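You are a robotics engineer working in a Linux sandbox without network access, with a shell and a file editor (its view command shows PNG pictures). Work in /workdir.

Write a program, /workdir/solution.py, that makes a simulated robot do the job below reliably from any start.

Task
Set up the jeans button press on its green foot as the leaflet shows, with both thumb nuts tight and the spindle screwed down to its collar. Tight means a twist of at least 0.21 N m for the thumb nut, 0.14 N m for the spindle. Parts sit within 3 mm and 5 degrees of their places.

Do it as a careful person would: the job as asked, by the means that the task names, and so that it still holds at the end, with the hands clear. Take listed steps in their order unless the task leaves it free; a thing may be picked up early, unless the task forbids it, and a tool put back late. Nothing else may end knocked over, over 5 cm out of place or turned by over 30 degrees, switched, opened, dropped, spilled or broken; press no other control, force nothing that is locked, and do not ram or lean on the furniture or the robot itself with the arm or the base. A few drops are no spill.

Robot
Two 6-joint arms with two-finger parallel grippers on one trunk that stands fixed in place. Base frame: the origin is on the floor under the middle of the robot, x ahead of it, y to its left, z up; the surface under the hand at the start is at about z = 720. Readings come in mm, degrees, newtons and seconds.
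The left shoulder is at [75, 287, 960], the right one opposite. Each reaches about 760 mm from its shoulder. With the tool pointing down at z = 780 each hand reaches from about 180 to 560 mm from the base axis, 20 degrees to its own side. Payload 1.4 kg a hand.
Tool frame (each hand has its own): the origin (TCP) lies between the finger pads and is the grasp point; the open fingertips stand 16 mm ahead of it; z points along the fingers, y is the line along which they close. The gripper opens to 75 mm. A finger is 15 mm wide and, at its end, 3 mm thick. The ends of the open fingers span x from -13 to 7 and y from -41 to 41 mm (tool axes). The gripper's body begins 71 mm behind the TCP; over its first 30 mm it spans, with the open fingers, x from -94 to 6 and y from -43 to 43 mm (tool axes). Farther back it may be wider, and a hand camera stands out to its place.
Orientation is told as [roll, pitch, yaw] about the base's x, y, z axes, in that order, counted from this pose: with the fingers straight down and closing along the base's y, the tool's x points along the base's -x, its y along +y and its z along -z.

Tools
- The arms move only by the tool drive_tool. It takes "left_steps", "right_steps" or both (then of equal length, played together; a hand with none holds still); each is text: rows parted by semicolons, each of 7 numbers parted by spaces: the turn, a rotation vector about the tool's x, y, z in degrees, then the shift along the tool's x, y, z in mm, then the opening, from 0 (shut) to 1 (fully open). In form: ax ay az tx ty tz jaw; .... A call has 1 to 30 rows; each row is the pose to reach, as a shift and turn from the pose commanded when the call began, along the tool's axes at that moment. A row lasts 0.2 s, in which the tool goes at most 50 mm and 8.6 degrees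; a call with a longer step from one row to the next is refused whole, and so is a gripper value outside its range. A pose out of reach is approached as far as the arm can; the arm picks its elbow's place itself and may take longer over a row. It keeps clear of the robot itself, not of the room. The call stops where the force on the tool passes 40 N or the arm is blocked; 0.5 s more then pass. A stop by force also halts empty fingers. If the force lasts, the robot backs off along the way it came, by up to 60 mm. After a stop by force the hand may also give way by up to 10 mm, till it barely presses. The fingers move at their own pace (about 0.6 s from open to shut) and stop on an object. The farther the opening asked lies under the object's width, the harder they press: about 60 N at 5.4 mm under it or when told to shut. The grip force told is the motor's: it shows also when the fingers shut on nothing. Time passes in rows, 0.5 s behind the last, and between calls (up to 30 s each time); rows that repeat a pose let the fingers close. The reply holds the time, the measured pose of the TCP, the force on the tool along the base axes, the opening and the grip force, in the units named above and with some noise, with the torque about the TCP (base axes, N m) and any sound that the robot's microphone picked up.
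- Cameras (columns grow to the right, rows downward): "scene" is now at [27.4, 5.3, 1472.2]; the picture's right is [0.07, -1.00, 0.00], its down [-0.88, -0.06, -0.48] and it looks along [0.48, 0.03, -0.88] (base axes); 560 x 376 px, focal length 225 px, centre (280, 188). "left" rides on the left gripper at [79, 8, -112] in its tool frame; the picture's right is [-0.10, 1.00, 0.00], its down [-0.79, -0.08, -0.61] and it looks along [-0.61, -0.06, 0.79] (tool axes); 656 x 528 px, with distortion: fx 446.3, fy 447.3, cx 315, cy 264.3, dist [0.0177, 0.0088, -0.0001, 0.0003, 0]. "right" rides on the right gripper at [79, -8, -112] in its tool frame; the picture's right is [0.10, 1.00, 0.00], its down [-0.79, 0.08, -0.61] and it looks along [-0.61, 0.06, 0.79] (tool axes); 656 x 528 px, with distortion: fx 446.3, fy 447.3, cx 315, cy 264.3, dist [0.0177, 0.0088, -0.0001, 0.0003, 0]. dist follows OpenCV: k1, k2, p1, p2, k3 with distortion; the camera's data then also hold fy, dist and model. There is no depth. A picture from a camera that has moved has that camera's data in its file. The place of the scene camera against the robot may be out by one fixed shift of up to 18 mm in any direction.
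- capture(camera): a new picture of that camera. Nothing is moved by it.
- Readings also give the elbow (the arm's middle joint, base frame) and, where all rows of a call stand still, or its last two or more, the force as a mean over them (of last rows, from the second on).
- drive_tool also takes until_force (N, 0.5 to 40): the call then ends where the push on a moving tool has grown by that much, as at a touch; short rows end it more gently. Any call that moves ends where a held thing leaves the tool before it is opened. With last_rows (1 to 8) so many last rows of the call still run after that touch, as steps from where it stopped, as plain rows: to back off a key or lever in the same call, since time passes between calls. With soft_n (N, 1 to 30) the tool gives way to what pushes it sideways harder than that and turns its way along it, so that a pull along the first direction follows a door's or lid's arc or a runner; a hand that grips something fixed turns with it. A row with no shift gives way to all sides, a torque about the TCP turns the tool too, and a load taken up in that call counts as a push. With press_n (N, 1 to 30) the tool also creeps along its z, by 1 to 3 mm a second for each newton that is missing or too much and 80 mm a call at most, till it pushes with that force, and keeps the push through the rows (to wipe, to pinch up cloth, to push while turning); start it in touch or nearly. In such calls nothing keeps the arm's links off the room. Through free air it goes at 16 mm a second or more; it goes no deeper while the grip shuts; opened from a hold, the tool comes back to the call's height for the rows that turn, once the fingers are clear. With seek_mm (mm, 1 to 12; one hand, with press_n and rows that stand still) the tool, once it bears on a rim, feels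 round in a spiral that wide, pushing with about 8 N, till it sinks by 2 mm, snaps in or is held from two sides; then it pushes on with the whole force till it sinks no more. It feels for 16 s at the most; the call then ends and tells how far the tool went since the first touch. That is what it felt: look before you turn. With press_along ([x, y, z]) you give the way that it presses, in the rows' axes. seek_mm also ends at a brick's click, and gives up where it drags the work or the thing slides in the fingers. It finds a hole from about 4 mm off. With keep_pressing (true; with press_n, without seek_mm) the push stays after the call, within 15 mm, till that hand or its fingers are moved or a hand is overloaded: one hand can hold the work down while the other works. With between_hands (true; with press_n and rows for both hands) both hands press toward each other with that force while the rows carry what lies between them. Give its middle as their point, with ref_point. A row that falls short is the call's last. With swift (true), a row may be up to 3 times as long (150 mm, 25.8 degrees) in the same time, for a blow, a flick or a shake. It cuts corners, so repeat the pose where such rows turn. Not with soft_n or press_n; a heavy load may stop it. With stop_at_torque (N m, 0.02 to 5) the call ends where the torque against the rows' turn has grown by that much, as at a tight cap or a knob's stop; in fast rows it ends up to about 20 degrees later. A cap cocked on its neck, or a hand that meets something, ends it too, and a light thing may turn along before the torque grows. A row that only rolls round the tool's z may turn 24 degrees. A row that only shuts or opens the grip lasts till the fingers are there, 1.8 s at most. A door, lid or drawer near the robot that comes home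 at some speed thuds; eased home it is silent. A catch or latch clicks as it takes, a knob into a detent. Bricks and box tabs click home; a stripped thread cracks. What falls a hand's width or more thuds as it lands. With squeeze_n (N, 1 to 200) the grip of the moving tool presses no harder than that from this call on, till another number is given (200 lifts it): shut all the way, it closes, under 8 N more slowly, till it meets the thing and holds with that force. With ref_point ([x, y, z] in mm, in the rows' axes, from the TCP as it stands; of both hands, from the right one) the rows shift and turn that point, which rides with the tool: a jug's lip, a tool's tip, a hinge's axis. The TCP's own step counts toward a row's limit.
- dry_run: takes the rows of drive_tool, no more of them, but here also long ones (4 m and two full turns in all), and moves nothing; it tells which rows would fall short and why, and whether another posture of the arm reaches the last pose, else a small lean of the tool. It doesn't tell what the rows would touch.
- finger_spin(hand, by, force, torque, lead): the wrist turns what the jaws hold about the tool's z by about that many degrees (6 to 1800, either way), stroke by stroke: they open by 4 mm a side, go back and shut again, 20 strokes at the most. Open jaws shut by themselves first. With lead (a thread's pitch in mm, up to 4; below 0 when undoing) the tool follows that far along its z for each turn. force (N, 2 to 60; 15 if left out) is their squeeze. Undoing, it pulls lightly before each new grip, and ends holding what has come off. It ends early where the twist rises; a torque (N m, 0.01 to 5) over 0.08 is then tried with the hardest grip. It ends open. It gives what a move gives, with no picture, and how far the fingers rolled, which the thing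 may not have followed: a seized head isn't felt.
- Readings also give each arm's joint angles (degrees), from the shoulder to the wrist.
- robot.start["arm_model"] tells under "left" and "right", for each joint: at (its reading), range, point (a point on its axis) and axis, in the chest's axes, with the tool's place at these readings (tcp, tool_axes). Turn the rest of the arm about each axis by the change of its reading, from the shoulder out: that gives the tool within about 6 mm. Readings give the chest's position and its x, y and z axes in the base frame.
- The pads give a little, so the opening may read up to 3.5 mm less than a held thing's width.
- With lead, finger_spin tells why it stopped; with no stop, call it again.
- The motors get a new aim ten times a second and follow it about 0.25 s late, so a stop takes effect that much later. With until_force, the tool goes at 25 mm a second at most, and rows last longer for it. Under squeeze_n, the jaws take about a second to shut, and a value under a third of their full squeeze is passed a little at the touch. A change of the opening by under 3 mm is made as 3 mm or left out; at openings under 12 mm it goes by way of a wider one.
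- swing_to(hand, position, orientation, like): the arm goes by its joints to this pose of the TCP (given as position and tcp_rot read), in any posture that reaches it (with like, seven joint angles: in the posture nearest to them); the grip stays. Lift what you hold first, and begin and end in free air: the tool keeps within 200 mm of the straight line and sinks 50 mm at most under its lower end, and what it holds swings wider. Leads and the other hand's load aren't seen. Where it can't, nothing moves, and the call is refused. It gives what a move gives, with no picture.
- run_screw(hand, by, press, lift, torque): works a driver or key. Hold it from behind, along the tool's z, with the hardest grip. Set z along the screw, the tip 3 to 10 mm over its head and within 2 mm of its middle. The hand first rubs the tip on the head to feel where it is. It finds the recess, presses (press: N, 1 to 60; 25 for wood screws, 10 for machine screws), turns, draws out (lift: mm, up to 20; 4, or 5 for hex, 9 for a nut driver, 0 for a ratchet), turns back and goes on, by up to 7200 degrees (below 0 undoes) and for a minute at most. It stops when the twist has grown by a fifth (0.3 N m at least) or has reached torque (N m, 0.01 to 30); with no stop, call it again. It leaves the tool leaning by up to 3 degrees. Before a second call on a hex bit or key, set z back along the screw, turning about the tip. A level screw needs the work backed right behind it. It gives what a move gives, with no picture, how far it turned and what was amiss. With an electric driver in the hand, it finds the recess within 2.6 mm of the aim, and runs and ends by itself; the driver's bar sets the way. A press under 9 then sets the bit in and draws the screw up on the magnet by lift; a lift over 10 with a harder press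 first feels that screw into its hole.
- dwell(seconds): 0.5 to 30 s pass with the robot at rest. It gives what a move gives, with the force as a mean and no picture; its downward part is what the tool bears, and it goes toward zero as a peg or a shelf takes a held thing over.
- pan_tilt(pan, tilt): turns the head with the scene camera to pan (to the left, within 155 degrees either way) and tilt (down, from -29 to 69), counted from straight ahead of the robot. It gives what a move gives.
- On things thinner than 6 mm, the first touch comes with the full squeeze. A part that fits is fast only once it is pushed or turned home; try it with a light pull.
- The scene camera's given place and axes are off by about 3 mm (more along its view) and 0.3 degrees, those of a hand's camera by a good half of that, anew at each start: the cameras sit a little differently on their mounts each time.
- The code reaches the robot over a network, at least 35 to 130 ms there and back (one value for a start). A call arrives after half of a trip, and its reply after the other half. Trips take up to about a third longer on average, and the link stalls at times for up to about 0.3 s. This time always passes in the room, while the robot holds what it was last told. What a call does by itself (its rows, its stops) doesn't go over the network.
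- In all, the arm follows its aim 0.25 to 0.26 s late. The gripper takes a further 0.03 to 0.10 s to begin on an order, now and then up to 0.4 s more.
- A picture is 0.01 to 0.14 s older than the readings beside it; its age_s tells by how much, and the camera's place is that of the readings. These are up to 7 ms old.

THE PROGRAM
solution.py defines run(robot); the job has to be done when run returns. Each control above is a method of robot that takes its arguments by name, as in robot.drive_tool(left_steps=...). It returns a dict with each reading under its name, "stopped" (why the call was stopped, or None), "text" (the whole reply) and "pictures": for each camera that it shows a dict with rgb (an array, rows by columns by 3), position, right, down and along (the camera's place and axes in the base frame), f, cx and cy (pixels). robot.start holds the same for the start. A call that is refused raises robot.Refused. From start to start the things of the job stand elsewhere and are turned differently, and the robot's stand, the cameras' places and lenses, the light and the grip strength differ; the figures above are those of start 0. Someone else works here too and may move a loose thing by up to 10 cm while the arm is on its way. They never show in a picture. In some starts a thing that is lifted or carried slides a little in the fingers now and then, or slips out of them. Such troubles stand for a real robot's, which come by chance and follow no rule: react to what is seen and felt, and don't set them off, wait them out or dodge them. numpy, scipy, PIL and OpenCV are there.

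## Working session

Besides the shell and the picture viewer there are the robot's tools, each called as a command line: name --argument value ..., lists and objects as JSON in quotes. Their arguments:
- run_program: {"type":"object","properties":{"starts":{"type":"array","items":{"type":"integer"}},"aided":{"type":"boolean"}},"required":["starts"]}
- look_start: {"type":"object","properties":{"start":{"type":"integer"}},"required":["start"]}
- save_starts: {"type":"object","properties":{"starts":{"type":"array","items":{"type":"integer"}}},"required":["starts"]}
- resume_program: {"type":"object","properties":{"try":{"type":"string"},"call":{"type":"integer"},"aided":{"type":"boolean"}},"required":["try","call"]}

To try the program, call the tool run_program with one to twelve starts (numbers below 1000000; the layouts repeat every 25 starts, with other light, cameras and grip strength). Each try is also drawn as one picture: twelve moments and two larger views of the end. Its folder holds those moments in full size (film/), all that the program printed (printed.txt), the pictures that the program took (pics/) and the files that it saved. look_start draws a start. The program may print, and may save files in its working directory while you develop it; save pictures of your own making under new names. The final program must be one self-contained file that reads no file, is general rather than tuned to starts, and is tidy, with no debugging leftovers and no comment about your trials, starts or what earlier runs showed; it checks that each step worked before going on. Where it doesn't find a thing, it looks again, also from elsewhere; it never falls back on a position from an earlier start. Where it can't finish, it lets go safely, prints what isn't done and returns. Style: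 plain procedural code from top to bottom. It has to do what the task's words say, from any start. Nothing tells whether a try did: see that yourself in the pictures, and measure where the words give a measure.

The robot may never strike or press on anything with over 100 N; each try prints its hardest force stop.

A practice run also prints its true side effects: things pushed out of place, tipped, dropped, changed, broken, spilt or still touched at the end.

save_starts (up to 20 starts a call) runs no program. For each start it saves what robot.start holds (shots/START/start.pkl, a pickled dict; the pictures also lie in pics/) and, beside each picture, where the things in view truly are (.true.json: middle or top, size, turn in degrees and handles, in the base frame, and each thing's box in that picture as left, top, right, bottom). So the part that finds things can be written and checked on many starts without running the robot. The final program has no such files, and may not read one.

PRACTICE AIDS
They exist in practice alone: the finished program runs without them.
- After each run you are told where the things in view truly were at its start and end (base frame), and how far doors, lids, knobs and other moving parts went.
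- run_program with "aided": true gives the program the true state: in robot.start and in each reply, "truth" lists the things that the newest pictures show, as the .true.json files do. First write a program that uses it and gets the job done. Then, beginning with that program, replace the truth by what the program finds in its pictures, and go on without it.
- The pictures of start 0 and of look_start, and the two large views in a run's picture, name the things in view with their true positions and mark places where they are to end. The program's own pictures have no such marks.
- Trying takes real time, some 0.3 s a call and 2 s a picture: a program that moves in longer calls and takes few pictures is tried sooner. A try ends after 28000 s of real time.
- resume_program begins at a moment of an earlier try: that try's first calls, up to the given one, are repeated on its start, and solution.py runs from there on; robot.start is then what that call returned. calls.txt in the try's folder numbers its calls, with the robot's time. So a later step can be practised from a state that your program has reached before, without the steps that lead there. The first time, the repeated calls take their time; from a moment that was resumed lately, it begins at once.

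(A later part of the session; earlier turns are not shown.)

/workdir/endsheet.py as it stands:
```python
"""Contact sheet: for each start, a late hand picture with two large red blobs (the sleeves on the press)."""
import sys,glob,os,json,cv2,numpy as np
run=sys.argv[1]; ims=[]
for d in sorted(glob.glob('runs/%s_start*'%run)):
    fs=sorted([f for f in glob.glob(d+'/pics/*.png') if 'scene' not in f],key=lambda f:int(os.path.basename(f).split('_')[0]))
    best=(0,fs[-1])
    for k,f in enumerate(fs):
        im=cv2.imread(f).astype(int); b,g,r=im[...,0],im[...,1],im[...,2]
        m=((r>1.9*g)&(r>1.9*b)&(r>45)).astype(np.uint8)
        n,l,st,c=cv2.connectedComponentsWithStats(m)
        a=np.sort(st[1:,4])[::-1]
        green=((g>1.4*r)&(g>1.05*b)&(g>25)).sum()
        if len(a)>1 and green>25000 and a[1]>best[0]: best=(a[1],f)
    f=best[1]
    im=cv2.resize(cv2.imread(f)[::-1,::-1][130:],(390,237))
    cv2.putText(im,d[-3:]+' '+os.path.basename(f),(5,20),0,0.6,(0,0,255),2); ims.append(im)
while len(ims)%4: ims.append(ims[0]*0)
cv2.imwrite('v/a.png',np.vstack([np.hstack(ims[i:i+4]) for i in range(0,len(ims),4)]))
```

run_program --starts '[120,224,106,115,116,104,102,105]' --aided true

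```text
start 120: the program ran to its end; ended at 884 s after 594 calls; force stops 0; side effects: none; picture: runs/055_start120/film.png
truly, at the start (base frame, mm): cup die middle [651.0, -124.0, 756.0], turned -68.0 degrees; punch plate middle [668.0, 276.0, 743.0], turned -55.0 degrees; bridge middle [429.0, 257.0, 733.0], turned -163.0 degrees; spring sleeve middle [428.0, 118.0, 738.0], turned -118.0 degrees; spring sleeve middle [361.0, 329.0, 738.0], turned 70.0 degrees; thumb nut middle [450.0, -50.0, 728.0], turned -122.0 degrees; thumb nut middle [518.0, -103.0, 728.0], turned -105.0 degrees; spindle middle [684.0, -203.0, 765.0], turned -68.0 degrees; clamp nut middle [507.0, -650.0, 869.0], turned -90.0 degrees; grader lid middle [507.0, -650.0, 844.0], turned -90.0 degrees; scrap tray middle [517.0, -425.0, 737.0], turned -90.0 degrees; red sieve middle [507.0, -650.0, 822.0], turned -90.0 degrees; cracked sieve middle [507.0, -650.0, 801.0], turned -90.0 degrees; blue sieve middle [507.0, -650.0, 780.0], turned -90.0 degrees; green sieve middle [507.0, -650.0, 759.0], turned -90.0 degrees; grader base middle [507.0, -650.0, 795.0], turned -90.0 degrees
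truly, at the end (base frame, mm): cup die middle [517.0, 50.0, 742.0], turned -79.0 degrees; punch plate middle [517.0, 50.0, 779.0], turned -90.0 degrees; bridge middle [516.0, 50.0, 825.0], turned 90.0 degrees; spring sleeve middle [516.0, -2.0, 760.0], turned -127.0 degrees; spring sleeve middle [516.0, 102.0, 760.0], turned 47.0 degrees; thumb nut middle [517.0, 102.0, 845.0], turned -140.0 degrees; thumb nut middle [517.0, -2.0, 845.0], turned -164.0 degrees; spindle middle [516.0, 50.0, 845.0], turned 10.0 degrees; scrap tray middle [517.0, -425.0, 737.0], turned -90.0 degrees; clamp nut middle [507.0, -650.0, 869.0], turned -90.0 degrees
The sleeve: it is not where it was seen.
upset nut flag True twin True
upset spindle flag False twin False
The press is set up.

start 224: the program ran to its end; ended at 1053 s after 655 calls; force stops 0; side effects: none; picture: runs/055_start224/film.png
truly, at the start (base frame, mm): cup die middle [371.0, -341.0, 756.0], turned -133.0 degrees; punch plate middle [752.0, -54.0, 743.0], turned -172.0 degrees; bridge middle [451.0, 99.0, 733.0], turned -158.0 degrees; spring sleeve middle [756.0, 102.0, 738.0], turned 6.0 degrees; spring sleeve middle [624.0, -82.0, 738.0], turned -149.0 degrees; thumb nut middle [364.0, -91.0, 728.0], turned -78.0 degrees; thumb nut middle [493.0, -236.0, 728.0], turned 40.0 degrees; spindle middle [313.0, -404.0, 765.0], turned -133.0 degrees; die block middle [340.0, -374.0, 738.0], turned -133.0 degrees; scrap tray middle [136.0, -454.0, 737.0], turned -135.0 degrees; leaflet middle [633.0, -374.0, 853.0], turned -141.0 degrees
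truly, at the end (base frame, mm): cup die middle [472.0, -118.0, 742.0], turned 159.0 degrees; punch plate middle [472.0, -118.0, 779.0], turned 45.0 degrees; bridge middle [472.0, -117.0, 825.0], turned -135.0 degrees; spring sleeve middle [435.0, -155.0, 760.0], turned -143.0 degrees; thumb nut middle [435.0, -155.0, 845.0], turned -166.0 degrees; thumb nut middle [508.0, -81.0, 845.0], turned 1.0 degrees; spindle middle [472.0, -117.0, 845.0], turned -75.0 degrees; die block middle [341.0, -374.0, 738.0], turned -132.0 degrees; scrap tray middle [136.0, -454.0, 737.0], turned -135.0 degrees; leaflet middle [633.0, -374.0, 853.0], turned -141.0 degrees
The plate: the right hand was stopped: stopped in row 5 (right hand): the held thing left the tool; the commanded pose is now the measured one.
upset nut flag False twin True
The nut: it is not where it was seen.
The nut: it is not where it was seen.
upset spindle flag False twin False
The press is set up.

start 106: the program ran to its end; ended at 993 s after 624 calls; force stops 0; side effects: none; picture: runs/055_start106/film.png
truly, at the start (base frame, mm): cup die middle [519.0, -196.0, 756.0], turned -78.0 degrees; punch plate middle [690.0, 260.0, 743.0], turned -89.0 degrees; bridge middle [463.0, 402.0, 733.0], turned -80.0 degrees; spring sleeve middle [423.0, 282.0, 738.0], turned -63.0 degrees; spring sleeve middle [410.0, 22.0, 738.0], turned 10.0 degrees; thumb nut middle [412.0, 149.0, 728.0], turned -139.0 degrees; thumb nut middle [649.0, 21.0, 728.0], turned -150.0 degrees; spindle middle [536.0, -279.0, 765.0], turned -78.0 degrees; die block middle [528.0, -240.0, 738.0], turned -78.0 degrees
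truly, at the end (base frame, mm): cup die middle [518.0, 50.0, 742.0], turned -32.0 degrees; punch plate middle [518.0, 50.0, 779.0], turned -90.0 degrees; bridge middle [517.0, 50.0, 825.0], turned 90.0 degrees; spring sleeve middle [518.0, -2.0, 760.0], turned -2.0 degrees; thumb nut middle [517.0, -2.0, 845.0], turned 137.0 degrees; thumb nut middle [517.0, 102.0, 845.0], turned 148.0 degrees; spindle middle [517.0, 50.0, 845.0], turned 61.0 degrees; clamp nut middle [507.0, -650.0, 869.0], turned -90.0 degrees; scrap tray middle [517.0, -425.0, 737.0], turned -90.0 degrees; die block middle [527.0, -238.0, 738.0], turned -78.0 degrees; grader lid middle [507.0, -650.0, 844.0], turned -90.0 degrees
The sleeve: it is not where it was seen.
The plate: it stands short of its place.
upset nut flag False twin True
The nut: it is not where it was seen.
The nut: it is not where it was seen.
upset spindle flag False twin False
The press is set up.

start 115: the program ran to its end; ended at 925 s after 592 calls; force stops 0; side effects: none; picture: runs/055_start115/film.png
truly, at the start (base frame, mm): cup die middle [597.0, -32.0, 756.0], turned -101.0 degrees; punch plate middle [418.0, 296.0, 743.0], turned -110.0 degrees; bridge middle [578.0, 210.0, 733.0], turned 81.0 degrees; spring sleeve middle [497.0, 1.0, 738.0], turned 22.0 degrees; spring sleeve middle [342.0, -68.0, 738.0], turned 179.0 degrees; thumb nut middle [401.0, -203.0, 728.0], turned -148.0 degrees; thumb nut middle [260.0, 77.0, 728.0], turned 89.0 degrees; spindle middle [580.0, -115.0, 765.0], turned -101.0 degrees; plate rest middle [418.0, 296.0, 731.0], turned -110.0 degrees; die block middle [588.0, -76.0, 738.0], turned -101.0 degrees; scrap tray middle [417.0, -425.0, 737.0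], turned -90.0 degrees
truly, at the end (base frame, mm): punch plate middle [417.0, 50.0, 779.0], turned 90.0 degrees; bridge middle [417.0, 50.0, 825.0], turned 90.0 degrees; thumb nut middle [417.0, 102.0, 845.0], turned -154.0 degrees; thumb nut middle [417.0, -2.0, 845.0], turned -43.0 degrees; spindle middle [417.0, 50.0, 845.0], turned 129.0 degrees; plate rest middle [417.0, 297.0, 731.0], turned -110.0 degrees; scrap tray middle [417.0, -425.0, 737.0], turned -90.0 degrees; clamp nut middle [407.0, -650.0, 869.0], turned -90.0 degrees; grader lid middle [407.0, -650.0, 844.0], turned -90.0 degrees; red sieve middle [407.0, -650.0, 822.0], turned -90.0 degrees; cracked sieve middle [407.0, -650.0, 801.0], turned -90.0 degrees
upset nut flag False twin True
The nut: it is not where it was seen.
The nut: it is not where it was seen.
upset spindle flag False twin False
The press is set up.

start 116: the program ran to its end; ended at 939 s after 595 calls; force stops 0; side effects: none; picture: runs/055_start116/film.png
truly, at the start (base frame, mm): cup die middle [502.0, -169.0, 756.0], turned -123.0 degrees; punch plate middle [581.0, 279.0, 743.0], turned -66.0 degrees; bridge middle [407.0, 300.0, 733.0], turned -101.0 degrees; spring sleeve middle [634.0, 111.0, 738.0], turned -32.0 degrees; spring sleeve middle [345.0, -20.0, 738.0], turned 144.0 degrees; thumb nut middle [589.0, 22.0, 728.0], turned 22.0 degrees; thumb nut middle [303.0, -157.0, 728.0], turned 49.0 degrees; spindle middle [456.0, -241.0, 765.0], turned -123.0 degrees; die block middle [478.0, -207.0, 738.0], turned -123.0 degrees; scrap tray middle [467.0, -425.0, 737.0], turned -90.0 degrees
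truly, at the end (base frame, mm): cup die middle [467.0, 50.0, 742.0], turned -140.0 degrees; punch plate middle [468.0, 50.0, 779.0], turned -90.0 degrees; bridge middle [467.0, 50.0, 825.0], turned 90.0 degrees; spring sleeve middle [467.0, 102.0, 760.0], turned -43.0 degrees; spring sleeve middle [468.0, -2.0, 760.0], turned 144.0 degrees; thumb nut middle [467.0, 102.0, 845.0], turned -17.0 degrees; thumb nut middle [467.0, -2.0, 845.0], turned -22.0 degrees; spindle middle [467.0, 50.0, 845.0], turned -121.0 degrees; scrap tray middle [467.0, -425.0, 737.0], turned -90.0 degrees; die block middle [475.0, -206.0, 738.0], turned -122.0 degrees; clamp nut middle [457.0, -650.0, 869.0], turned -90.0 degrees; grader lid middle [457.0, -650.0, 844.0], turned -90.0 degrees
upset nut flag True twin True
The nut: it is nowhere to be seen.
upset spindle flag False twin False
The press is set up.

start 104: the program ran to its end; ended at 888 s after 578 calls; force stops 0; side effects: none; picture: runs/055_start104/film.png
truly, at the start (base frame, mm): cup die middle [447.0, -45.0, 756.0], turned -81.0 degrees; punch plate middle [529.0, 301.0, 743.0], turned -112.0 degrees; bridge middle [345.0, 65.0, 733.0], turned 79.0 degrees; spring sleeve middle [603.0, 116.0, 738.0], turned 54.0 degrees; spring sleeve middle [416.0, 252.0, 738.0], turned 68.0 degrees; thumb nut middle [614.0, -49.0, 728.0], turned 97.0 degrees; thumb nut middle [347.0, -177.0, 728.0], turned 14.0 degrees; spindle middle [460.0, -129.0, 765.0], turned -81.0 degrees; clamp nut middle [457.0, -550.0, 869.0], turned -90.0 degrees; grader lid middle [457.0, -550.0, 844.0], turned -90.0 degrees; red sieve middle [457.0, -550.0, 822.0], turned -90.0 degrees; cracked sieve middle [457.0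, -550.0, 801.0], turned -90.0 degrees; blue sieve middle [457.0, -550.0, 780.0], turned -90.0 degrees; green sieve middle [457.0, -550.0, 759.0], turned -90.0 degrees; grader base middle [457.0, -550.0, 795.0], turned -90.0 degrees; scrap tray middle [467.0, -325.0, 737.0], turned -90.0 degrees
truly, at the end (base frame, mm): cup die middle [467.0, 150.0, 742.0], turned -40.0 degrees; punch plate middle [467.0, 151.0, 779.0], turned 90.0 degrees; bridge middle [468.0, 150.0, 825.0], turned 90.0 degrees; spring sleeve middle [467.0, 98.0, 760.0], turned 42.0 degrees; spring sleeve middle [467.0, 202.0, 760.0], turned 51.0 degrees; thumb nut middle [467.0, 98.0, 845.0], turned 27.0 degrees; thumb nut middle [467.0, 202.0, 845.0], turned -70.0 degrees; spindle middle [468.0, 150.0, 845.0], turned -50.0 degrees; clamp nut middle [457.0, -550.0, 869.0], turned -90.0 degrees; grader lid middle [457.0, -550.0, 844.0], turned -90.0 degrees; red sieve middle [457.0, -550.0, 822.0], turned -90.0 degrees; cracked sieve middle [457.0, -550.0, 801.0], turned -90.0 degrees; scrap tray middle [467.0, -325.0, 737.0], turned -90.0 degrees; blue sieve middle [457.0, -550.0, 780.0], turned -90.0 degrees; plate rest middle [529.0, 301.0, 731.0], turned -112.0 degrees; green sieve middle [457.0, -550.0, 759.0], turned -90.0 degrees
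The bridge: it is not where it was seen.
upset nut flag False twin True
The nut: it is not where it was seen.
The nut: it is not where it was seen.
The nut: it is not where it was seen.
upset spindle flag False twin False
The press is set up.

start 102: the program ran to its end; ended at 1143 s after 748 calls; force stops 0; side effects: none; picture: runs/055_start102/film.png
truly, at the start (base frame, mm): cup die middle [496.0, -81.0, 756.0], turned -109.0 degrees; punch plate middle [455.0, 237.0, 743.0], turned -74.0 degrees; bridge middle [558.0, 76.0, 733.0], turned -12.0 degrees; spring sleeve middle [263.0, 108.0, 738.0], turned 20.0 degrees; spring sleeve middle [462.0, 346.0, 738.0], turned -69.0 degrees; thumb nut middle [353.0, -103.0, 728.0], turned 59.0 degrees; thumb nut middle [340.0, -181.0, 728.0], turned 149.0 degrees; spindle middle [468.0, -161.0, 765.0], turned -109.0 degrees; die block middle [481.0, -123.0, 738.0], turned -109.0 degrees; plate rest middle [455.0, 237.0, 731.0], turned -74.0 degrees
truly, at the end (base frame, mm): cup die middle [417.0, 49.0, 742.0], turned -140.0 degrees; punch plate middle [417.0, 50.0, 779.0], turned -90.0 degrees; bridge middle [418.0, 50.0, 825.0], turned -90.0 degrees; spring sleeve middle [417.0, -2.0, 760.0], turned -9.0 degrees; spring sleeve middle [417.0, 102.0, 760.0], turned -102.0 degrees; thumb nut middle [417.0, -2.0, 845.0], turned -21.0 degrees; thumb nut middle [417.0, 102.0, 845.0], turned 128.0 degrees; spindle middle [418.0, 50.0, 845.0], turned -61.0 degrees; scrap tray middle [417.0, -425.0, 737.0], turned -90.0 degrees; clamp nut middle [407.0, -650.0, 869.0], turned -90.0 degrees; plate rest middle [455.0, 237.0, 731.0], turned -74.0 degrees; grader lid middle [407.0, -650.0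, 844.0], turned -90.0 degrees; red sieve middle [407.0, -650.0, 822.0], turned -90.0 degrees; cracked sieve middle [407.0, -650.0, 801.0], turned -90.0 degrees
The sleeve: it is not where it was seen.
upset nut flag False twin True
The nut: its thread does not take.
The nut: its thread does not take.
upset spindle flag False twin False
The press is set up.

start 105: the program ran to its end; ended at 916 s after 601 calls; force stops 0; side effects: none; picture: runs/055_start105/film.png
truly, at the start (base frame, mm): cup die middle [541.0, -212.0, 756.0], turned -140.0 degrees; punch plate middle [659.0, 85.0, 743.0], turned -136.0 degrees; bridge middle [624.0, -86.0, 733.0], turned 100.0 degrees; spring sleeve middle [281.0, -52.0, 738.0], turned -177.0 degrees; spring sleeve middle [521.0, 145.0, 738.0], turned 57.0 degrees; thumb nut middle [440.0, 38.0, 728.0], turned 11.0 degrees; thumb nut middle [346.0, 5.0, 728.0], turned 6.0 degrees; spindle middle [476.0, -266.0, 765.0], turned -140.0 degrees; die block middle [507.0, -240.0, 738.0], turned -140.0 degrees; scrap tray middle [136.0, -383.0, 737.0], turned -135.0 degrees
truly, at the end (base frame, mm): cup die middle [472.0, -47.0, 742.0], turned 152.0 degrees; punch plate middle [472.0, -48.0, 779.0], turned -135.0 degrees; bridge middle [472.0, -47.0, 825.0], turned 45.0 degrees; spring sleeve middle [508.0, -10.0, 760.0], turned -148.0 degrees; spring sleeve middle [435.0, -83.0, 760.0], turned 29.0 degrees; thumb nut middle [508.0, -11.0, 845.0], turned -53.0 degrees; thumb nut middle [435.0, -84.0, 845.0], turned -114.0 degrees; spindle middle [472.0, -47.0, 845.0], turned -116.0 degrees; scrap tray middle [136.0, -383.0, 737.0], turned -135.0 degrees; die block middle [505.0, -240.0,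 738.0], turned -139.0 degrees
The bridge: the right hand was stopped: stopped in row 4 (right hand): the held thing left the tool; the commanded pose is now the measured one.
upset nut flag False twin True
The nut: it is not where it was seen.
The nut: it is not where it was seen.
upset spindle flag False twin False
The press is set up.
```

```bash
cd /workdir && cp final_051.py solution.py; for s in 120 224 106 115 116 104 102 105; do echo "== $s"; awk '/FITTED bridge/{f=1} f' runs/055_start$s/debug.txt | grep -E "UPSET|set down|best|FITTED|TROUBLE|\] plan" | sed -E "s/.*plan \{'name': '(\w+)', 'hand': '(.)\w+', 'tilt': (-?[0-9]+).*/P:\2\3/; s/.*set down, lowest \S+ lean ([0-9]+).*/dn\1/; s/.*best (\S+) .* lean ([0-9]+).*/see\2(\1)/; s/.*UPSET DONE.*/||/; s/.*UPSET (\w+) ([0-9]+) (None)?.*/U\2\3/; s/.*FITTED (\w+).*/FIT-\1/; s/.*TROUBLE \w+ (.{18}).*/T[\1]/" | tr '\n' ' '; echo; done
```

```text
== 120
FIT-bridge U90 dn79 see86(2.99) U180None || P:l35 FIT-nut see85(2.85) P:l60 dn11 see3(3.19) P:l15 FIT-nut U107 dn101 see75(3.25) U180None || P:r40 FIT-spindle 
== 224
FIT-bridge U90 dn78 see88(2.78) U180None || P:r15 FIT-nut P:r20 T[it is not where it] P:r30 T[it is not where it] see89(2.72) P:r60 dn8 see1(3.15) P:r40 FIT-nut U107 dn100 see75(3.02) U180None || P:l40 FIT-spindle 
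== 106
FIT-bridge U90 dn79 see88(2.83) U180None || P:l35 FIT-nut P:l10 T[it is not where it] P:l20 T[it is not where it] see88(2.73) P:l60 dn0 see0(3.15) P:l30 FIT-nut U107 dn102 see75(3.31) U180 dn169 || see179(3.17) P:r170 dn113 see77(2.78) P:r80 dn78 see75(2.83) P:l45 FIT-spindle 
== 115
FIT-bridge U90 dn78 see86(2.86) U180None || P:r10 FIT-nut P:l15 T[it is not where it] P:l5 T[it is not where it] see90(2.85) P:l60 dn12 see2(3.09) P:l25 FIT-nut U107 dn100 see110(2.35) U180 dn175 || see179(3.15) P:r170 dn114 see76(3.07) P:r55 FIT-spindle 
== 116
FIT-bridge U90 dn79 see1(3.27) U180None || P:r20 FIT-nut T[it is nowhere to b] see89(2.62) P:r60 dn10 see4(3.11) P:l15 FIT-nut U107 dn99 see76(2.79) U180None || P:l55 FIT-spindle 
== 104
FIT-bridge U90 dn79 see87(2.91) U180None || P:l45 FIT-nut P:l15 T[it is not where it] P:l5 T[it is not where it] see88(2.92) P:l60 T[it is not where it] see87(2.92) P:l-40 dn6 see0(3.28) P:l25 FIT-nut U107 dn101 see74(3.28) U180None || P:l35 FIT-spindle 
== 102
FIT-bridge U90 dn78 see87(2.87) U180 dn168 || P:r15 FIT-nut P:l15 T[its thread does no] T[its thread does no] dn1 see175(2.89) P:l-135 dn102 see93(2.81) P:l60 dn8 see2(3.03) P:l5 FIT-nut U107 dn95 see76(3.12) U180None || P:l35 FIT-spindle 
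== 105
FIT-bridge U90 dn78 see1(3.15) U180None || P:r15 FIT-nut P:r30 T[it is not where it] P:l35 T[it is not where it] see90(2.81) P:r60 dn12 see4(3.14) P:r40 FIT-nut U107 dn101 see74(3.3) U180None || P:r35 FIT-spindle 
```

```bash
cd /workdir && python3 build.py final && python3 lint.py && cp solution.py final_056.py && rm -rf src_056 && cp -r src src_056 && diff final_051.py solution.py
```

```text
2151 lines
unused top ['run']
long [] blank3 False
['adrift', 'astray', 'bias', 'clouds', 'command', 'distance', 'dropped', 'errors', 'fitted', 'foot', 'foot views', 'gap', 'head', 'head shift', 'last', 'load', 'loose', 'lost', 'mount', 'nearer', 'plan', 'reply', 'robot', 'strain', 'taken', 'tried']
1235c1235
<     take it, or else on its side and ready to be raised."""
---
>     take it, or else on its side and ready to be raised, or else anyhow, where it has more room."""
1243c1243,1244
<     return plan_relay(place, grips_for(name, range(-175, 181, 5), lean), [(0, ways)] * stands + [lying])
---
>     anyhow = [(rest, []) for rest in PARTS[name]['leans'] if 85 < rest < lean + 12]
>     return plan_relay(place, grips_for(name, range(-175, 181, 5), lean), [(0, ways)] * stands + [lying] + anyhow)
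1416,1417c1417,1418
<     """Looks round until the part shows. Returns the places of such parts."""
<     looked = []
---
>     """Looks round until the part shows, and closely if it is lost. Returns the places of such parts."""
>     looked, (wanted, inside) = [], holder(name)
1420,1426c1421,1424
<         if not STATE['lost']:
<             wanted, inside = holder(name)
<             places = [place @ inside for _, noted, place in STATE['loose'] if noted == wanted]
<             if places:
<                 return places
<             continue
<         for point in clues(view, name):
---
>         places = [place @ inside for _, noted, place in STATE['loose'] if noted == wanted]
>         if places and not STATE['lost']:
>             return places
>         for point in clues(view, name) if STATE['lost'] else []:
1435c1433,1435
<     raise Trouble('it is nowhere to be seen')
---
>     if not places:
>         raise Trouble('it is nowhere to be seen')
>     return places
1951c1951,1952
<         steer(plan, line(tool(hand), flat(z=8) @ tool(hand), 2), [0, 0, 2])
---
>         before = tool(hand)
>         steer(plan, line(before, flat(z=8) @ before, 2), [0, 0, 2])
1953c1954,1955
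<         if 3 < rise_of(plan) < rim + 2.5 and apart(tool(hand) @ plan['held'], plan['foot'] @ plan['seat']) < 8.5:
---
>         stays = tool(hand)[2, 3] < before[2, 3] + 7 and 3 < rise_of(plan) < rim + 2.5
>         if stays and apart(tool(hand) @ plan['held'], plan['foot'] @ plan['seat']) < 8.5:
2060c2062
<                   'distance': {'tall': np.full(MAP_SIZE, 500.0)}, 'plan': None})
---
>                   'distance': {'tall': np.full(MAP_SIZE, 500.0)}, 'plan': None, 'dropped': None})
2086c2088
<         STATE['lost'], STATE['last'] = True, [np.r_[tool(plan['hand'])[:2, 3], TABLE]]
---
>         STATE.update(lost=True, dropped=plan['name'], last=[np.r_[tool(plan['hand'])[:2, 3], TABLE]])
2105,2106c2107,2110
<     """Tries until the part is on its seat. After a trouble it looks anew where the part is."""
<     STATE.update(astray=None, lost=False, last=[], nearer=0.0, tried=dict(take=[], turn=[]))
---
>     """Tries until the part is on its seat. After a trouble it looks anew where the part is.
> 
>     Once one of two like parts has been dropped, either of them may lie any way up."""
>     STATE.update(astray=None, lost=STATE['dropped'] == name, last=[], nearer=0.0, tried=dict(take=[], turn=[]))
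```

run_program --starts '[300,301,302,303,304,305,306,307,308,309,310,311]'

```text
start 300: the program ran to its end; ended at 1185 s after 732 calls; force stops 0; side effects: none; picture: runs/056_start300/film.png
truly, at the start (base frame, mm): cup die middle [437.0, -98.0, 756.0], turned -97.0 degrees; punch plate middle [431.0, 342.0, 743.0], turned -79.0 degrees; bridge middle [257.0, 10.0, 733.0], turned 108.0 degrees; spring sleeve middle [541.0, 149.0, 738.0], turned 28.0 degrees; spring sleeve middle [396.0, 216.0, 738.0], turned -64.0 degrees; thumb nut middle [375.0, -266.0, 728.0], turned -21.0 degrees; thumb nut middle [299.0, -253.0, 728.0], turned 111.0 degrees; spindle middle [426.0, -183.0, 765.0], turned -97.0 degrees; die block middle [431.0, -143.0, 738.0], turned -97.0 degrees; plate rest middle [431.0, 342.0, 731.0], turned -79.0 degrees; scrap tray middle [417.0, -425.0, 737.0], turned -90.0 degrees
truly, at the end (base frame, mm): cup die middle [417.0, 50.0, 742.0], turned -129.0 degrees; punch plate middle [417.0, 49.0, 779.0], turned 90.0 degrees; bridge middle [417.0, 49.0, 825.0], turned 90.0 degrees; spring sleeve middle [417.0, 102.0, 760.0], turned 18.0 degrees; spring sleeve middle [417.0, -2.0, 760.0], turned -93.0 degrees; thumb nut middle [417.0, -2.0, 838.0], turned 63.0 degrees; thumb nut middle [417.0, 102.0, 838.0], turned -149.0 degrees; spindle middle [417.0, 49.0, 835.0], turned -79.0 degrees; plate rest middle [430.0, 342.0, 731.0], turned -79.0 degrees; scrap tray middle [417.0, -425.0, 737.0], turned -90.0 degrees; clamp nut middle [407.0, -650.0, 869.0], turned -90.0 degrees; grader lid middle [407.0, -650.0, 844.0], turned -90.0 degrees; die block middle [429.0, -143.0, 738.0], turned -98.0 degrees;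 red sieve middle [407.0, -650.0, 822.0], turned -90.0 degrees; cracked sieve middle [407.0, -650.0, 801.0], turned -90.0 degrees
The press is set up.

start 301: the program ran to its end; ended at 1219 s after 730 calls; force stops 0; side effects: none; picture: runs/056_start301/film.png
truly, at the start (base frame, mm): cup die middle [566.0, -102.0, 756.0], turned -106.0 degrees; punch plate middle [549.0, 328.0, 743.0], turned -84.0 degrees; bridge middle [343.0, 193.0, 733.0], turned 101.0 degrees; spring sleeve middle [652.0, 336.0, 738.0], turned 149.0 degrees; spring sleeve middle [374.0, 60.0, 738.0], turned -5.0 degrees; thumb nut middle [379.0, -48.0, 728.0], turned -180.0 degrees; thumb nut middle [561.0, 152.0, 728.0], turned 73.0 degrees; spindle middle [542.0, -184.0, 765.0], turned -106.0 degrees; clamp nut middle [457.0, -600.0, 869.0], turned -90.0 degrees; grader lid middle [457.0, -600.0, 844.0], turned -90.0 degrees; red sieve middle [457.0, -600.0, 822.0], turned -90.0 degrees; cracked sieve middle [457.0, -600.0, 801.0], turned -90.0 degrees; scrap tray middle [467.0, -375.0, 737.0], turned -90.0 degrees; blue sieve middle [457.0, -600.0, 780.0], turned -90.0 degrees; green sieve middle [457.0, -600.0, 759.0], turned -90.0 degrees; grader base middle [457.0, -600.0, 795.0], turned -90.0 degrees
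truly, at the end (base frame, mm): cup die middle [467.0, 100.0, 742.0], turned -75.0 degrees; punch plate middle [466.0, 100.0, 779.0], turned -90.0 degrees; bridge middle [466.0, 100.0, 825.0], turned 90.0 degrees; spring sleeve middle [467.0, 152.0, 760.0], turned 122.0 degrees; spring sleeve middle [467.0, 48.0, 760.0], turned -13.0 degrees; thumb nut middle [467.0, 48.0, 838.0], turned -114.0 degrees; thumb nut middle [467.0, 152.0, 838.0], turned -158.0 degrees; spindle middle [466.0, 100.0, 835.0], turned -80.0 degrees; clamp nut middle [457.0, -600.0, 869.0], turned -90.0 degrees; grader lid middle [457.0, -600.0, 844.0], turned -90.0 degrees; scrap tray middle [467.0, -375.0, 737.0], turned -90.0 degrees; red sieve middle [457.0, -600.0, 822.0], turned -90.0 degrees; cracked sieve middle [457.0, -600.0, 801.0], turned -90.0 degrees; plate rest middle [548.0, 328.0, 731.0], turned -84.0 degrees; blue sieve middle [457.0, -600.0, 780.0], turned -90.0 degrees; green sieve middle [457.0, -600.0, 759.0], turned -90.0 degrees
The press is set up.

start 302: the program ran to its end; ended at 1206 s after 741 calls; force stops 0; side effects: none; picture: runs/056_start302/film.png
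truly, at the start (base frame, mm): cup die middle [496.0, -81.0, 756.0], turned -109.0 degrees; punch plate middle [455.0, 237.0, 743.0], turned -74.0 degrees; bridge middle [558.0, 76.0, 733.0], turned -12.0 degrees; spring sleeve middle [263.0, 108.0, 738.0], turned 20.0 degrees; spring sleeve middle [462.0, 346.0, 738.0], turned -69.0 degrees; thumb nut middle [353.0, -103.0, 728.0], turned 59.0 degrees; thumb nut middle [340.0, -181.0, 728.0], turned 149.0 degrees; spindle middle [468.0, -161.0, 765.0], turned -109.0 degrees; die block middle [481.0, -123.0, 738.0], turned -109.0 degrees; plate rest middle [455.0, 237.0, 731.0], turned -74.0 degrees; scrap tray middle [417.0, -425.0, 737.0], turned -90.0 degrees
truly, at the end (base frame, mm): cup die middle [417.0, 50.0, 742.0], turned -141.0 degrees; punch plate middle [417.0, 50.0, 779.0], turned -90.0 degrees; bridge middle [417.0, 50.0, 825.0], turned -90.0 degrees; spring sleeve middle [417.0, 102.0, 760.0], turned 1.0 degrees; spring sleeve middle [417.0, -2.0, 760.0], turned -118.0 degrees; thumb nut middle [417.0, 102.0, 838.0], turned 123.0 degrees; thumb nut middle [417.0, -2.0, 838.0], turned 165.0 degrees; spindle middle [417.0, 50.0, 835.0], turned -79.0 degrees; scrap tray middle [417.0, -425.0, 737.0], turned -90.0 degrees; clamp nut middle [407.0, -650.0, 869.0], turned -90.0 degrees; plate rest middle [454.0, 237.0, 731.0], turned -74.0 degrees; grader lid middle [407.0, -650.0, 844.0], turned -90.0 degrees; red sieve middle [407.0, -650.0, 822.0], turned -90.0 degrees; cracked sieve middle [407.0, -650.0, 801.0], turned -90.0 degrees
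The press is set up.

start 303: the program ran to its end; ended at 1326 s after 791 calls; force stops 0; side effects: none; picture: runs/056_start303/film.png
truly, at the start (base frame, mm): cup die middle [541.0, -170.0, 756.0], turned -78.0 degrees; punch plate middle [575.0, 249.0, 743.0], turned -82.0 degrees; bridge middle [446.0, 279.0, 733.0], turned -40.0 degrees; spring sleeve middle [432.0, 173.0, 738.0], turned -99.0 degrees; thumb nut middle [626.0, 65.0, 728.0], turned 127.0 degrees; thumb nut middle [450.0, 87.0, 728.0], turned -9.0 degrees; spindle middle [559.0, -253.0, 765.0], turned -78.0 degrees; die block middle [550.0, -214.0, 738.0], turned -78.0 degrees; plate rest middle [575.0, 249.0, 731.0], turned -82.0 degrees
truly, at the end (base frame, mm): cup die middle [517.0, 50.0, 742.0], turned -90.0 degrees; punch plate middle [517.0, 50.0, 779.0], turned -90.0 degrees; bridge middle [517.0, 49.0, 825.0], turned -90.0 degrees; spring sleeve middle [517.0, 101.0, 760.0], turned -21.0 degrees; spring sleeve middle [517.0, -3.0, 760.0], turned -109.0 degrees; thumb nut middle [517.0, 102.0, 838.0], turned -172.0 degrees; thumb nut middle [517.0, -2.0, 838.0], turned 73.0 degrees; spindle middle [517.0, 49.0, 835.0], turned -20.0 degrees; scrap tray middle [517.0, -425.0, 737.0], turned -90.0 degrees; die block middle [549.0, -214.0, 738.0], turned -78.0 degrees; grader lid middle [507.0, -650.0, 844.0], turned -90.0 degrees
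The press is set up.

start 304: the program ran to its end; ended at 1242 s after 738 calls; force stops 0; side effects: none; picture: runs/056_start304/film.png
truly, at the start (base frame, mm): cup die middle [447.0, -45.0, 756.0], turned -81.0 degrees; punch plate middle [529.0, 301.0, 743.0], turned -112.0 degrees; bridge middle [345.0, 65.0, 733.0], turned 79.0 degrees; spring sleeve middle [603.0, 116.0, 738.0], turned 54.0 degrees; spring sleeve middle [416.0, 252.0, 738.0], turned 68.0 degrees; thumb nut middle [614.0, -49.0, 728.0], turned 97.0 degrees; thumb nut middle [347.0, -177.0, 728.0], turned 14.0 degrees; spindle middle [460.0, -129.0, 765.0], turned -81.0 degrees; die block middle [454.0, -89.0, 738.0], turned -81.0 degrees; plate rest middle [529.0, 301.0, 731.0], turned -112.0 degrees; scrap tray middle [467.0, -325.0, 737.0], turned -90.0 degrees
truly, at the end (base frame, mm): cup die middle [467.0, 150.0, 742.0], turned -40.0 degrees; punch plate middle [467.0, 150.0, 779.0], turned 90.0 degrees; bridge middle [468.0, 150.0, 825.0], turned 90.0 degrees; spring sleeve middle [467.0, 202.0, 760.0], turned 59.0 degrees; thumb nut middle [467.0, 202.0, 838.0], turned -177.0 degrees; thumb nut middle [467.0, 98.0, 838.0], turned 104.0 degrees; spindle middle [468.0, 150.0, 835.0], turned -80.0 degrees; clamp nut middle [457.0, -550.0, 869.0], turned -90.0 degrees; grader lid middle [457.0, -550.0, 844.0], turned -90.0 degrees; red sieve middle [457.0, -550.0, 822.0], turned -90.0 degrees; cracked sieve middle [457.0, -550.0, 801.0], turned -90.0 degrees; scrap tray middle [467.0, -325.0, 737.0], turned -90.0 degrees; blue sieve middle [457.0, -550.0, 780.0], turned -90.0 degrees; plate rest middle [529.0, 301.0, 731.0], turned -112.0 degrees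; green sieve middle [457.0, -550.0, 759.0], turned -90.0 degrees
The press is set up.

start 305: the program ran to its end; ended at 1347 s after 806 calls; force stops 0; side effects: none; picture: runs/056_start305/film.png
truly, at the start (base frame, mm): cup die middle [541.0, -212.0, 756.0], turned -140.0 degrees; punch plate middle [659.0, 85.0, 743.0], turned -136.0 degrees; bridge middle [624.0, -86.0, 733.0], turned 100.0 degrees; spring sleeve middle [281.0, -52.0, 738.0], turned -177.0 degrees; spring sleeve middle [521.0, 145.0, 738.0], turned 57.0 degrees; thumb nut middle [440.0, 38.0, 728.0], turned 11.0 degrees; thumb nut middle [346.0, 5.0, 728.0], turned 6.0 degrees; spindle middle [476.0, -266.0, 765.0], turned -140.0 degrees; die block middle [507.0, -240.0, 738.0], turned -140.0 degrees; scrap tray middle [136.0, -383.0, 737.0], turned -135.0 degrees; plate rest middle [659.0, 85.0, 731.0], turned -136.0 degrees
truly, at the end (base frame, mm): cup die middle [472.0, -48.0, 742.0], turned 166.0 degrees; punch plate middle [472.0, -48.0, 779.0], turned -135.0 degrees; bridge middle [471.0, -47.0, 825.0], turned -135.0 degrees; spring sleeve middle [435.0, -84.0, 760.0], turned -162.0 degrees; spring sleeve middle [509.0, -11.0, 760.0], turned 38.0 degrees; thumb nut middle [435.0, -84.0, 838.0], turned 36.0 degrees; thumb nut middle [508.0, -11.0, 838.0], turned 17.0 degrees; spindle middle [471.0, -47.0, 835.0], turned -85.0 degrees; scrap tray middle [136.0, -383.0, 737.0], turned -135.0 degrees; die block middle [506.0, -241.0, 738.0], turned -140.0 degrees
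The press is set up.

start 306: the program ran to its end; ended at 1258 s after 763 calls; force stops 0; side effects: none; picture: runs/056_start306/film.png
truly, at the start (base frame, mm): cup die middle [519.0, -196.0, 756.0], turned -78.0 degrees; punch plate middle [690.0, 261.0, 743.0], turned -89.0 degrees; bridge middle [463.0, 402.0, 733.0], turned -80.0 degrees; spring sleeve middle [423.0, 282.0, 738.0], turned -63.0 degrees; spring sleeve middle [410.0, 22.0, 738.0], turned 10.0 degrees; thumb nut middle [412.0, 149.0, 728.0], turned -139.0 degrees; thumb nut middle [649.0, 21.0, 728.0], turned -150.0 degrees; spindle middle [536.0, -279.0, 765.0], turned -78.0 degrees; die block middle [528.0, -240.0, 738.0], turned -78.0 degrees
truly, at the end (base frame, mm): cup die middle [517.0, 49.0, 742.0], turned -33.0 degrees; punch plate middle [518.0, 50.0, 779.0], turned -90.0 degrees; bridge middle [517.0, 49.0, 825.0], turned 90.0 degrees; spring sleeve middle [517.0, -2.0, 760.0], turned -93.0 degrees; spring sleeve middle [517.0, 102.0, 760.0], turned 30.0 degrees; thumb nut middle [517.0, -2.0, 838.0], turned -101.0 degrees; thumb nut middle [517.0, 102.0, 838.0], turned -75.0 degrees; spindle middle [517.0, 49.0, 835.0], turned -21.0 degrees; clamp nut middle [507.0, -650.0, 869.0], turned -90.0 degrees; scrap tray middle [517.0, -425.0, 737.0], turned -90.0 degrees; die block middle [525.0, -236.0, 738.0], turned -77.0 degrees; grader lid middle [507.0, -650.0, 844.0], turned -90.0 degrees
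The press is set up.

start 307: the program ran to its end; ended at 1237 s after 751 calls; force stops 0; side effects: none; picture: runs/056_start307/film.png
truly, at the start (base frame, mm): cup die middle [542.0, -54.0, 756.0], turned -111.0 degrees; punch plate middle [448.0, 249.0, 743.0], turned -70.0 degrees; bridge middle [296.0, 318.0, 733.0], turned 114.0 degrees; spring sleeve middle [491.0, 357.0, 738.0], turned -73.0 degrees; spring sleeve middle [527.0, 167.0, 738.0], turned -37.0 degrees; thumb nut middle [412.0, -292.0, 728.0], turned -154.0 degrees; thumb nut middle [517.0, 57.0, 728.0], turned -39.0 degrees; spindle middle [511.0, -133.0, 765.0], turned -111.0 degrees; plate rest middle [448.0, 249.0, 731.0], turned -70.0 degrees; die block middle [525.0, -96.0, 738.0], turned -111.0 degrees
truly, at the end (base frame, mm): punch plate middle [417.0, 49.0, 779.0], turned -90.0 degrees; bridge middle [418.0, 49.0, 825.0], turned 90.0 degrees; spring sleeve middle [417.0, -1.0, 760.0], turned -123.0 degrees; spring sleeve middle [417.0, 102.0, 760.0], turned -48.0 degrees; thumb nut middle [417.0, -2.0, 838.0], turned -99.0 degrees; thumb nut middle [417.0, 102.0, 838.0], turned 34.0 degrees; spindle middle [418.0, 49.0, 835.0], turned -79.0 degrees; scrap tray middle [417.0, -425.0, 737.0], turned -90.0 degrees; clamp nut middle [407.0, -650.0, 869.0], turned -90.0 degrees; plate rest middle [448.0, 248.0, 731.0], turned -70.0 degrees; grader lid middle [407.0, -650.0, 844.0], turned -90.0 degrees; red sieve middle [407.0, -650.0, 822.0], turned -90.0 degrees; cracked sieve middle [407.0, -650.0, 801.0], turned -90.0 degrees
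The press is set up.

start 308: the program ran to its end; ended at 1280 s after 754 calls; force stops 0; side effects: none; picture: runs/056_start308/film.png
truly, at the start (base frame, mm): cup die middle [403.0, -144.0, 756.0], turned -119.0 degrees; punch plate middle [489.0, 301.0, 743.0], turned -120.0 degrees; bridge middle [512.0, 112.0, 733.0], turned -107.0 degrees; spring sleeve middle [352.0, 328.0, 738.0], turned -127.0 degrees; spring sleeve middle [571.0, 9.0, 738.0], turned 59.0 degrees; thumb nut middle [316.0, 112.0, 728.0], turned 86.0 degrees; thumb nut middle [552.0, -96.0, 728.0], turned -178.0 degrees; spindle middle [363.0, -219.0, 765.0], turned -119.0 degrees; die block middle [382.0, -184.0, 738.0], turned -119.0 degrees; scrap tray middle [417.0, -425.0, 737.0], turned -90.0 degrees; plate rest middle [489.0, 301.0, 731.0], turned -120.0 degrees
truly, at the end (base frame, mm): cup die middle [417.0, 50.0, 742.0], turned -141.0 degrees; punch plate middle [417.0, 50.0, 779.0], turned 90.0 degrees; bridge middle [417.0, 50.0, 825.0], turned -90.0 degrees; spring sleeve middle [417.0, -2.0, 760.0], turned 142.0 degrees; spring sleeve middle [417.0, 102.0, 760.0], turned 60.0 degrees; thumb nut middle [417.0, -2.0, 838.0], turned 82.0 degrees; thumb nut middle [417.0, 102.0, 838.0], turned -66.0 degrees; spindle middle [417.0, 50.0, 835.0], turned -96.0 degrees; clamp nut middle [407.0, -650.0, 869.0], turned -90.0 degrees; scrap tray middle [417.0, -425.0, 737.0], turned -90.0 degrees; plate rest middle [489.0, 301.0, 731.0], turned -120.0 degrees; die block middle [381.0, -183.0, 738.0], turned -119.0 degrees; grader lid middle [407.0, -650.0, 844.0], turned -90.0 degrees; red sieve middle [407.0, -650.0, 822.0], turned -90.0 degrees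; cracked sieve middle [407.0, -650.0, 801.0], turned -90.0 degrees
The spindle: the right hand was stopped: stopped in row 6 (right hand): the held thing left the tool; the commanded pose is now the measured one.
The press is set up.

start 309: the program ran to its end; ended at 1206 s after 756 calls; force stops 0; side effects: none; picture: runs/056_start309/film.png
truly, at the start (base frame, mm): cup die middle [452.0, -185.0, 756.0], turned -64.0 degrees; punch plate middle [545.0, 285.0, 743.0], turned -78.0 degrees; bridge middle [428.0, 284.0, 733.0], turned 101.0 degrees; spring sleeve middle [387.0, 176.0, 738.0], turned 168.0 degrees; spring sleeve middle [430.0, 87.0, 738.0], turned -33.0 degrees; thumb nut middle [660.0, 60.0, 728.0], turned 2.0 degrees; thumb nut middle [402.0, -104.0, 728.0], turned -100.0 degrees; die block middle [472.0, -225.0, 738.0], turned -64.0 degrees; plate rest middle [545.0, 285.0, 731.0], turned -78.0 degrees; scrap tray middle [517.0, -425.0, 737.0], turned -90.0 degrees
truly, at the end (base frame, mm): cup die middle [518.0, 50.0, 742.0], turned -11.0 degrees; punch plate middle [518.0, 50.0, 779.0], turned -90.0 degrees; bridge middle [517.0, 50.0, 825.0], turned 90.0 degrees; spring sleeve middle [518.0, -2.0, 760.0], turned -33.0 degrees; thumb nut middle [517.0, 102.0, 838.0], turned 67.0 degrees; thumb nut middle [517.0, -2.0, 838.0], turned -53.0 degrees; spindle middle [517.0, 50.0, 835.0], turned -20.0 degrees; die block middle [470.0, -224.0, 738.0], turned -64.0 degrees; scrap tray middle [517.0, -425.0, 737.0], turned -90.0 degrees; plate rest middle [545.0, 285.0, 731.0], turned -78.0 degrees; grader lid middle [507.0, -650.0, 844.0], turned -90.0 degrees
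The press is set up.

start 310: the program ran to its end; ended at 1350 s after 825 calls; force stops 0; side effects: none; picture: runs/056_start310/film.png
truly, at the start (base frame, mm): cup die middle [477.0, -129.0, 756.0], turned -62.0 degrees; punch plate middle [663.0, 233.0, 743.0], turned -73.0 degrees; bridge middle [406.0, 205.0, 733.0], turned 104.0 degrees; spring sleeve middle [440.0, 6.0, 738.0], turned -71.0 degrees; spring sleeve middle [522.0, 267.0, 738.0], turned -87.0 degrees; thumb nut middle [613.0, -82.0, 728.0], turned -149.0 degrees; spindle middle [517.0, -204.0, 765.0], turned -62.0 degrees; die block middle [498.0, -169.0, 738.0], turned -62.0 degrees
truly, at the end (base frame, mm): cup die middle [517.0, 50.0, 742.0], turned -19.0 degrees; punch plate middle [518.0, 50.0, 779.0], turned -90.0 degrees; bridge middle [517.0, 49.0, 825.0], turned 90.0 degrees; spring sleeve middle [517.0, -2.0, 760.0], turned -78.0 degrees; thumb nut middle [517.0, 102.0, 838.0], turned 174.0 degrees; thumb nut middle [517.0, -2.0, 838.0], turned 85.0 degrees; spindle middle [517.0, 49.0, 835.0], turned -19.0 degrees; clamp nut middle [507.0, -650.0, 869.0], turned -90.0 degrees; scrap tray middle [517.0, -425.0, 737.0], turned -90.0 degrees; die block middle [496.0, -169.0, 738.0], turned -62.0 degrees
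The plate: the left hand was stopped: stopped in row 7 (left hand): the held thing left the tool; the commanded pose is now the measured one.
The press is set up.

start 311: the program ran to its end; ended at 1305 s after 801 calls; force stops 0; side effects: none; picture: runs/056_start311/film.png
truly, at the start (base frame, mm): cup die middle [617.0, -48.0, 756.0], turned -102.0 degrees; punch plate middle [508.0, 297.0, 743.0], turned -82.0 degrees; bridge middle [499.0, 466.0, 733.0], turned 142.0 degrees; spring sleeve middle [383.0, 277.0, 738.0], turned 153.0 degrees; spring sleeve middle [406.0, 341.0, 738.0], turned 178.0 degrees; thumb nut middle [427.0, -7.0, 728.0], turned -168.0 degrees; thumb nut middle [391.0, -126.0, 728.0], turned 149.0 degrees; spindle middle [600.0, -131.0, 765.0], turned -102.0 degrees; clamp nut middle [507.0, -600.0, 869.0], turned -90.0 degrees; plate rest middle [508.0, 297.0, 731.0], turned -82.0 degrees; grader lid middle [507.0, -600.0, 844.0], turned -90.0 degrees; red sieve middle [507.0, -600.0, 822.0], turned -90.0 degrees; scrap tray middle [517.0, -375.0, 737.0], turned -90.0 degrees; cracked sieve middle [507.0, -600.0, 801.0], turned -90.0 degrees; blue sieve middle [507.0, -600.0, 780.0], turned -90.0 degrees; green sieve middle [507.0, -600.0, 759.0], turned -90.0 degrees
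truly, at the end (base frame, mm): cup die middle [517.0, 100.0, 742.0], turned -81.0 degrees; punch plate middle [517.0, 100.0, 779.0], turned -90.0 degrees; bridge middle [517.0, 99.0, 825.0], turned 90.0 degrees; spring sleeve middle [518.0, 152.0, 760.0], turned 125.0 degrees; spring sleeve middle [517.0, 47.0, 760.0], turned 139.0 degrees; thumb nut middle [517.0, 48.0, 838.0], turned -119.0 degrees; thumb nut middle [517.0, 152.0, 838.0], turned -151.0 degrees; spindle middle [517.0, 99.0, 835.0], turned -94.0 degrees; clamp nut middle [507.0, -600.0, 869.0], turned -90.0 degrees; grader lid middle [507.0, -600.0, 844.0], turned -90.0 degrees; scrap tray middle [517.0, -375.0, 737.0], turned -90.0 degrees; plate rest middle [508.0, 297.0, 731.0], turned -82.0 degrees; red sieve middle [507.0, -600.0, 822.0], turned -90.0 degrees; cracked sieve middle [507.0, -600.0, 801.0], turned -90.0 degrees
The press is set up.
```

```bash
cd /workdir && cmp solution.py final_056.py && echo same && wc -l solution.py && python3 endsheet.py 056 && ls v | head
```

```text
same
2151 solution.py
a.png
b.png
c.png
cd.npy
m0.png
m1.png
m2.png
p1.txt
p2.txt
plan_before.txt
```

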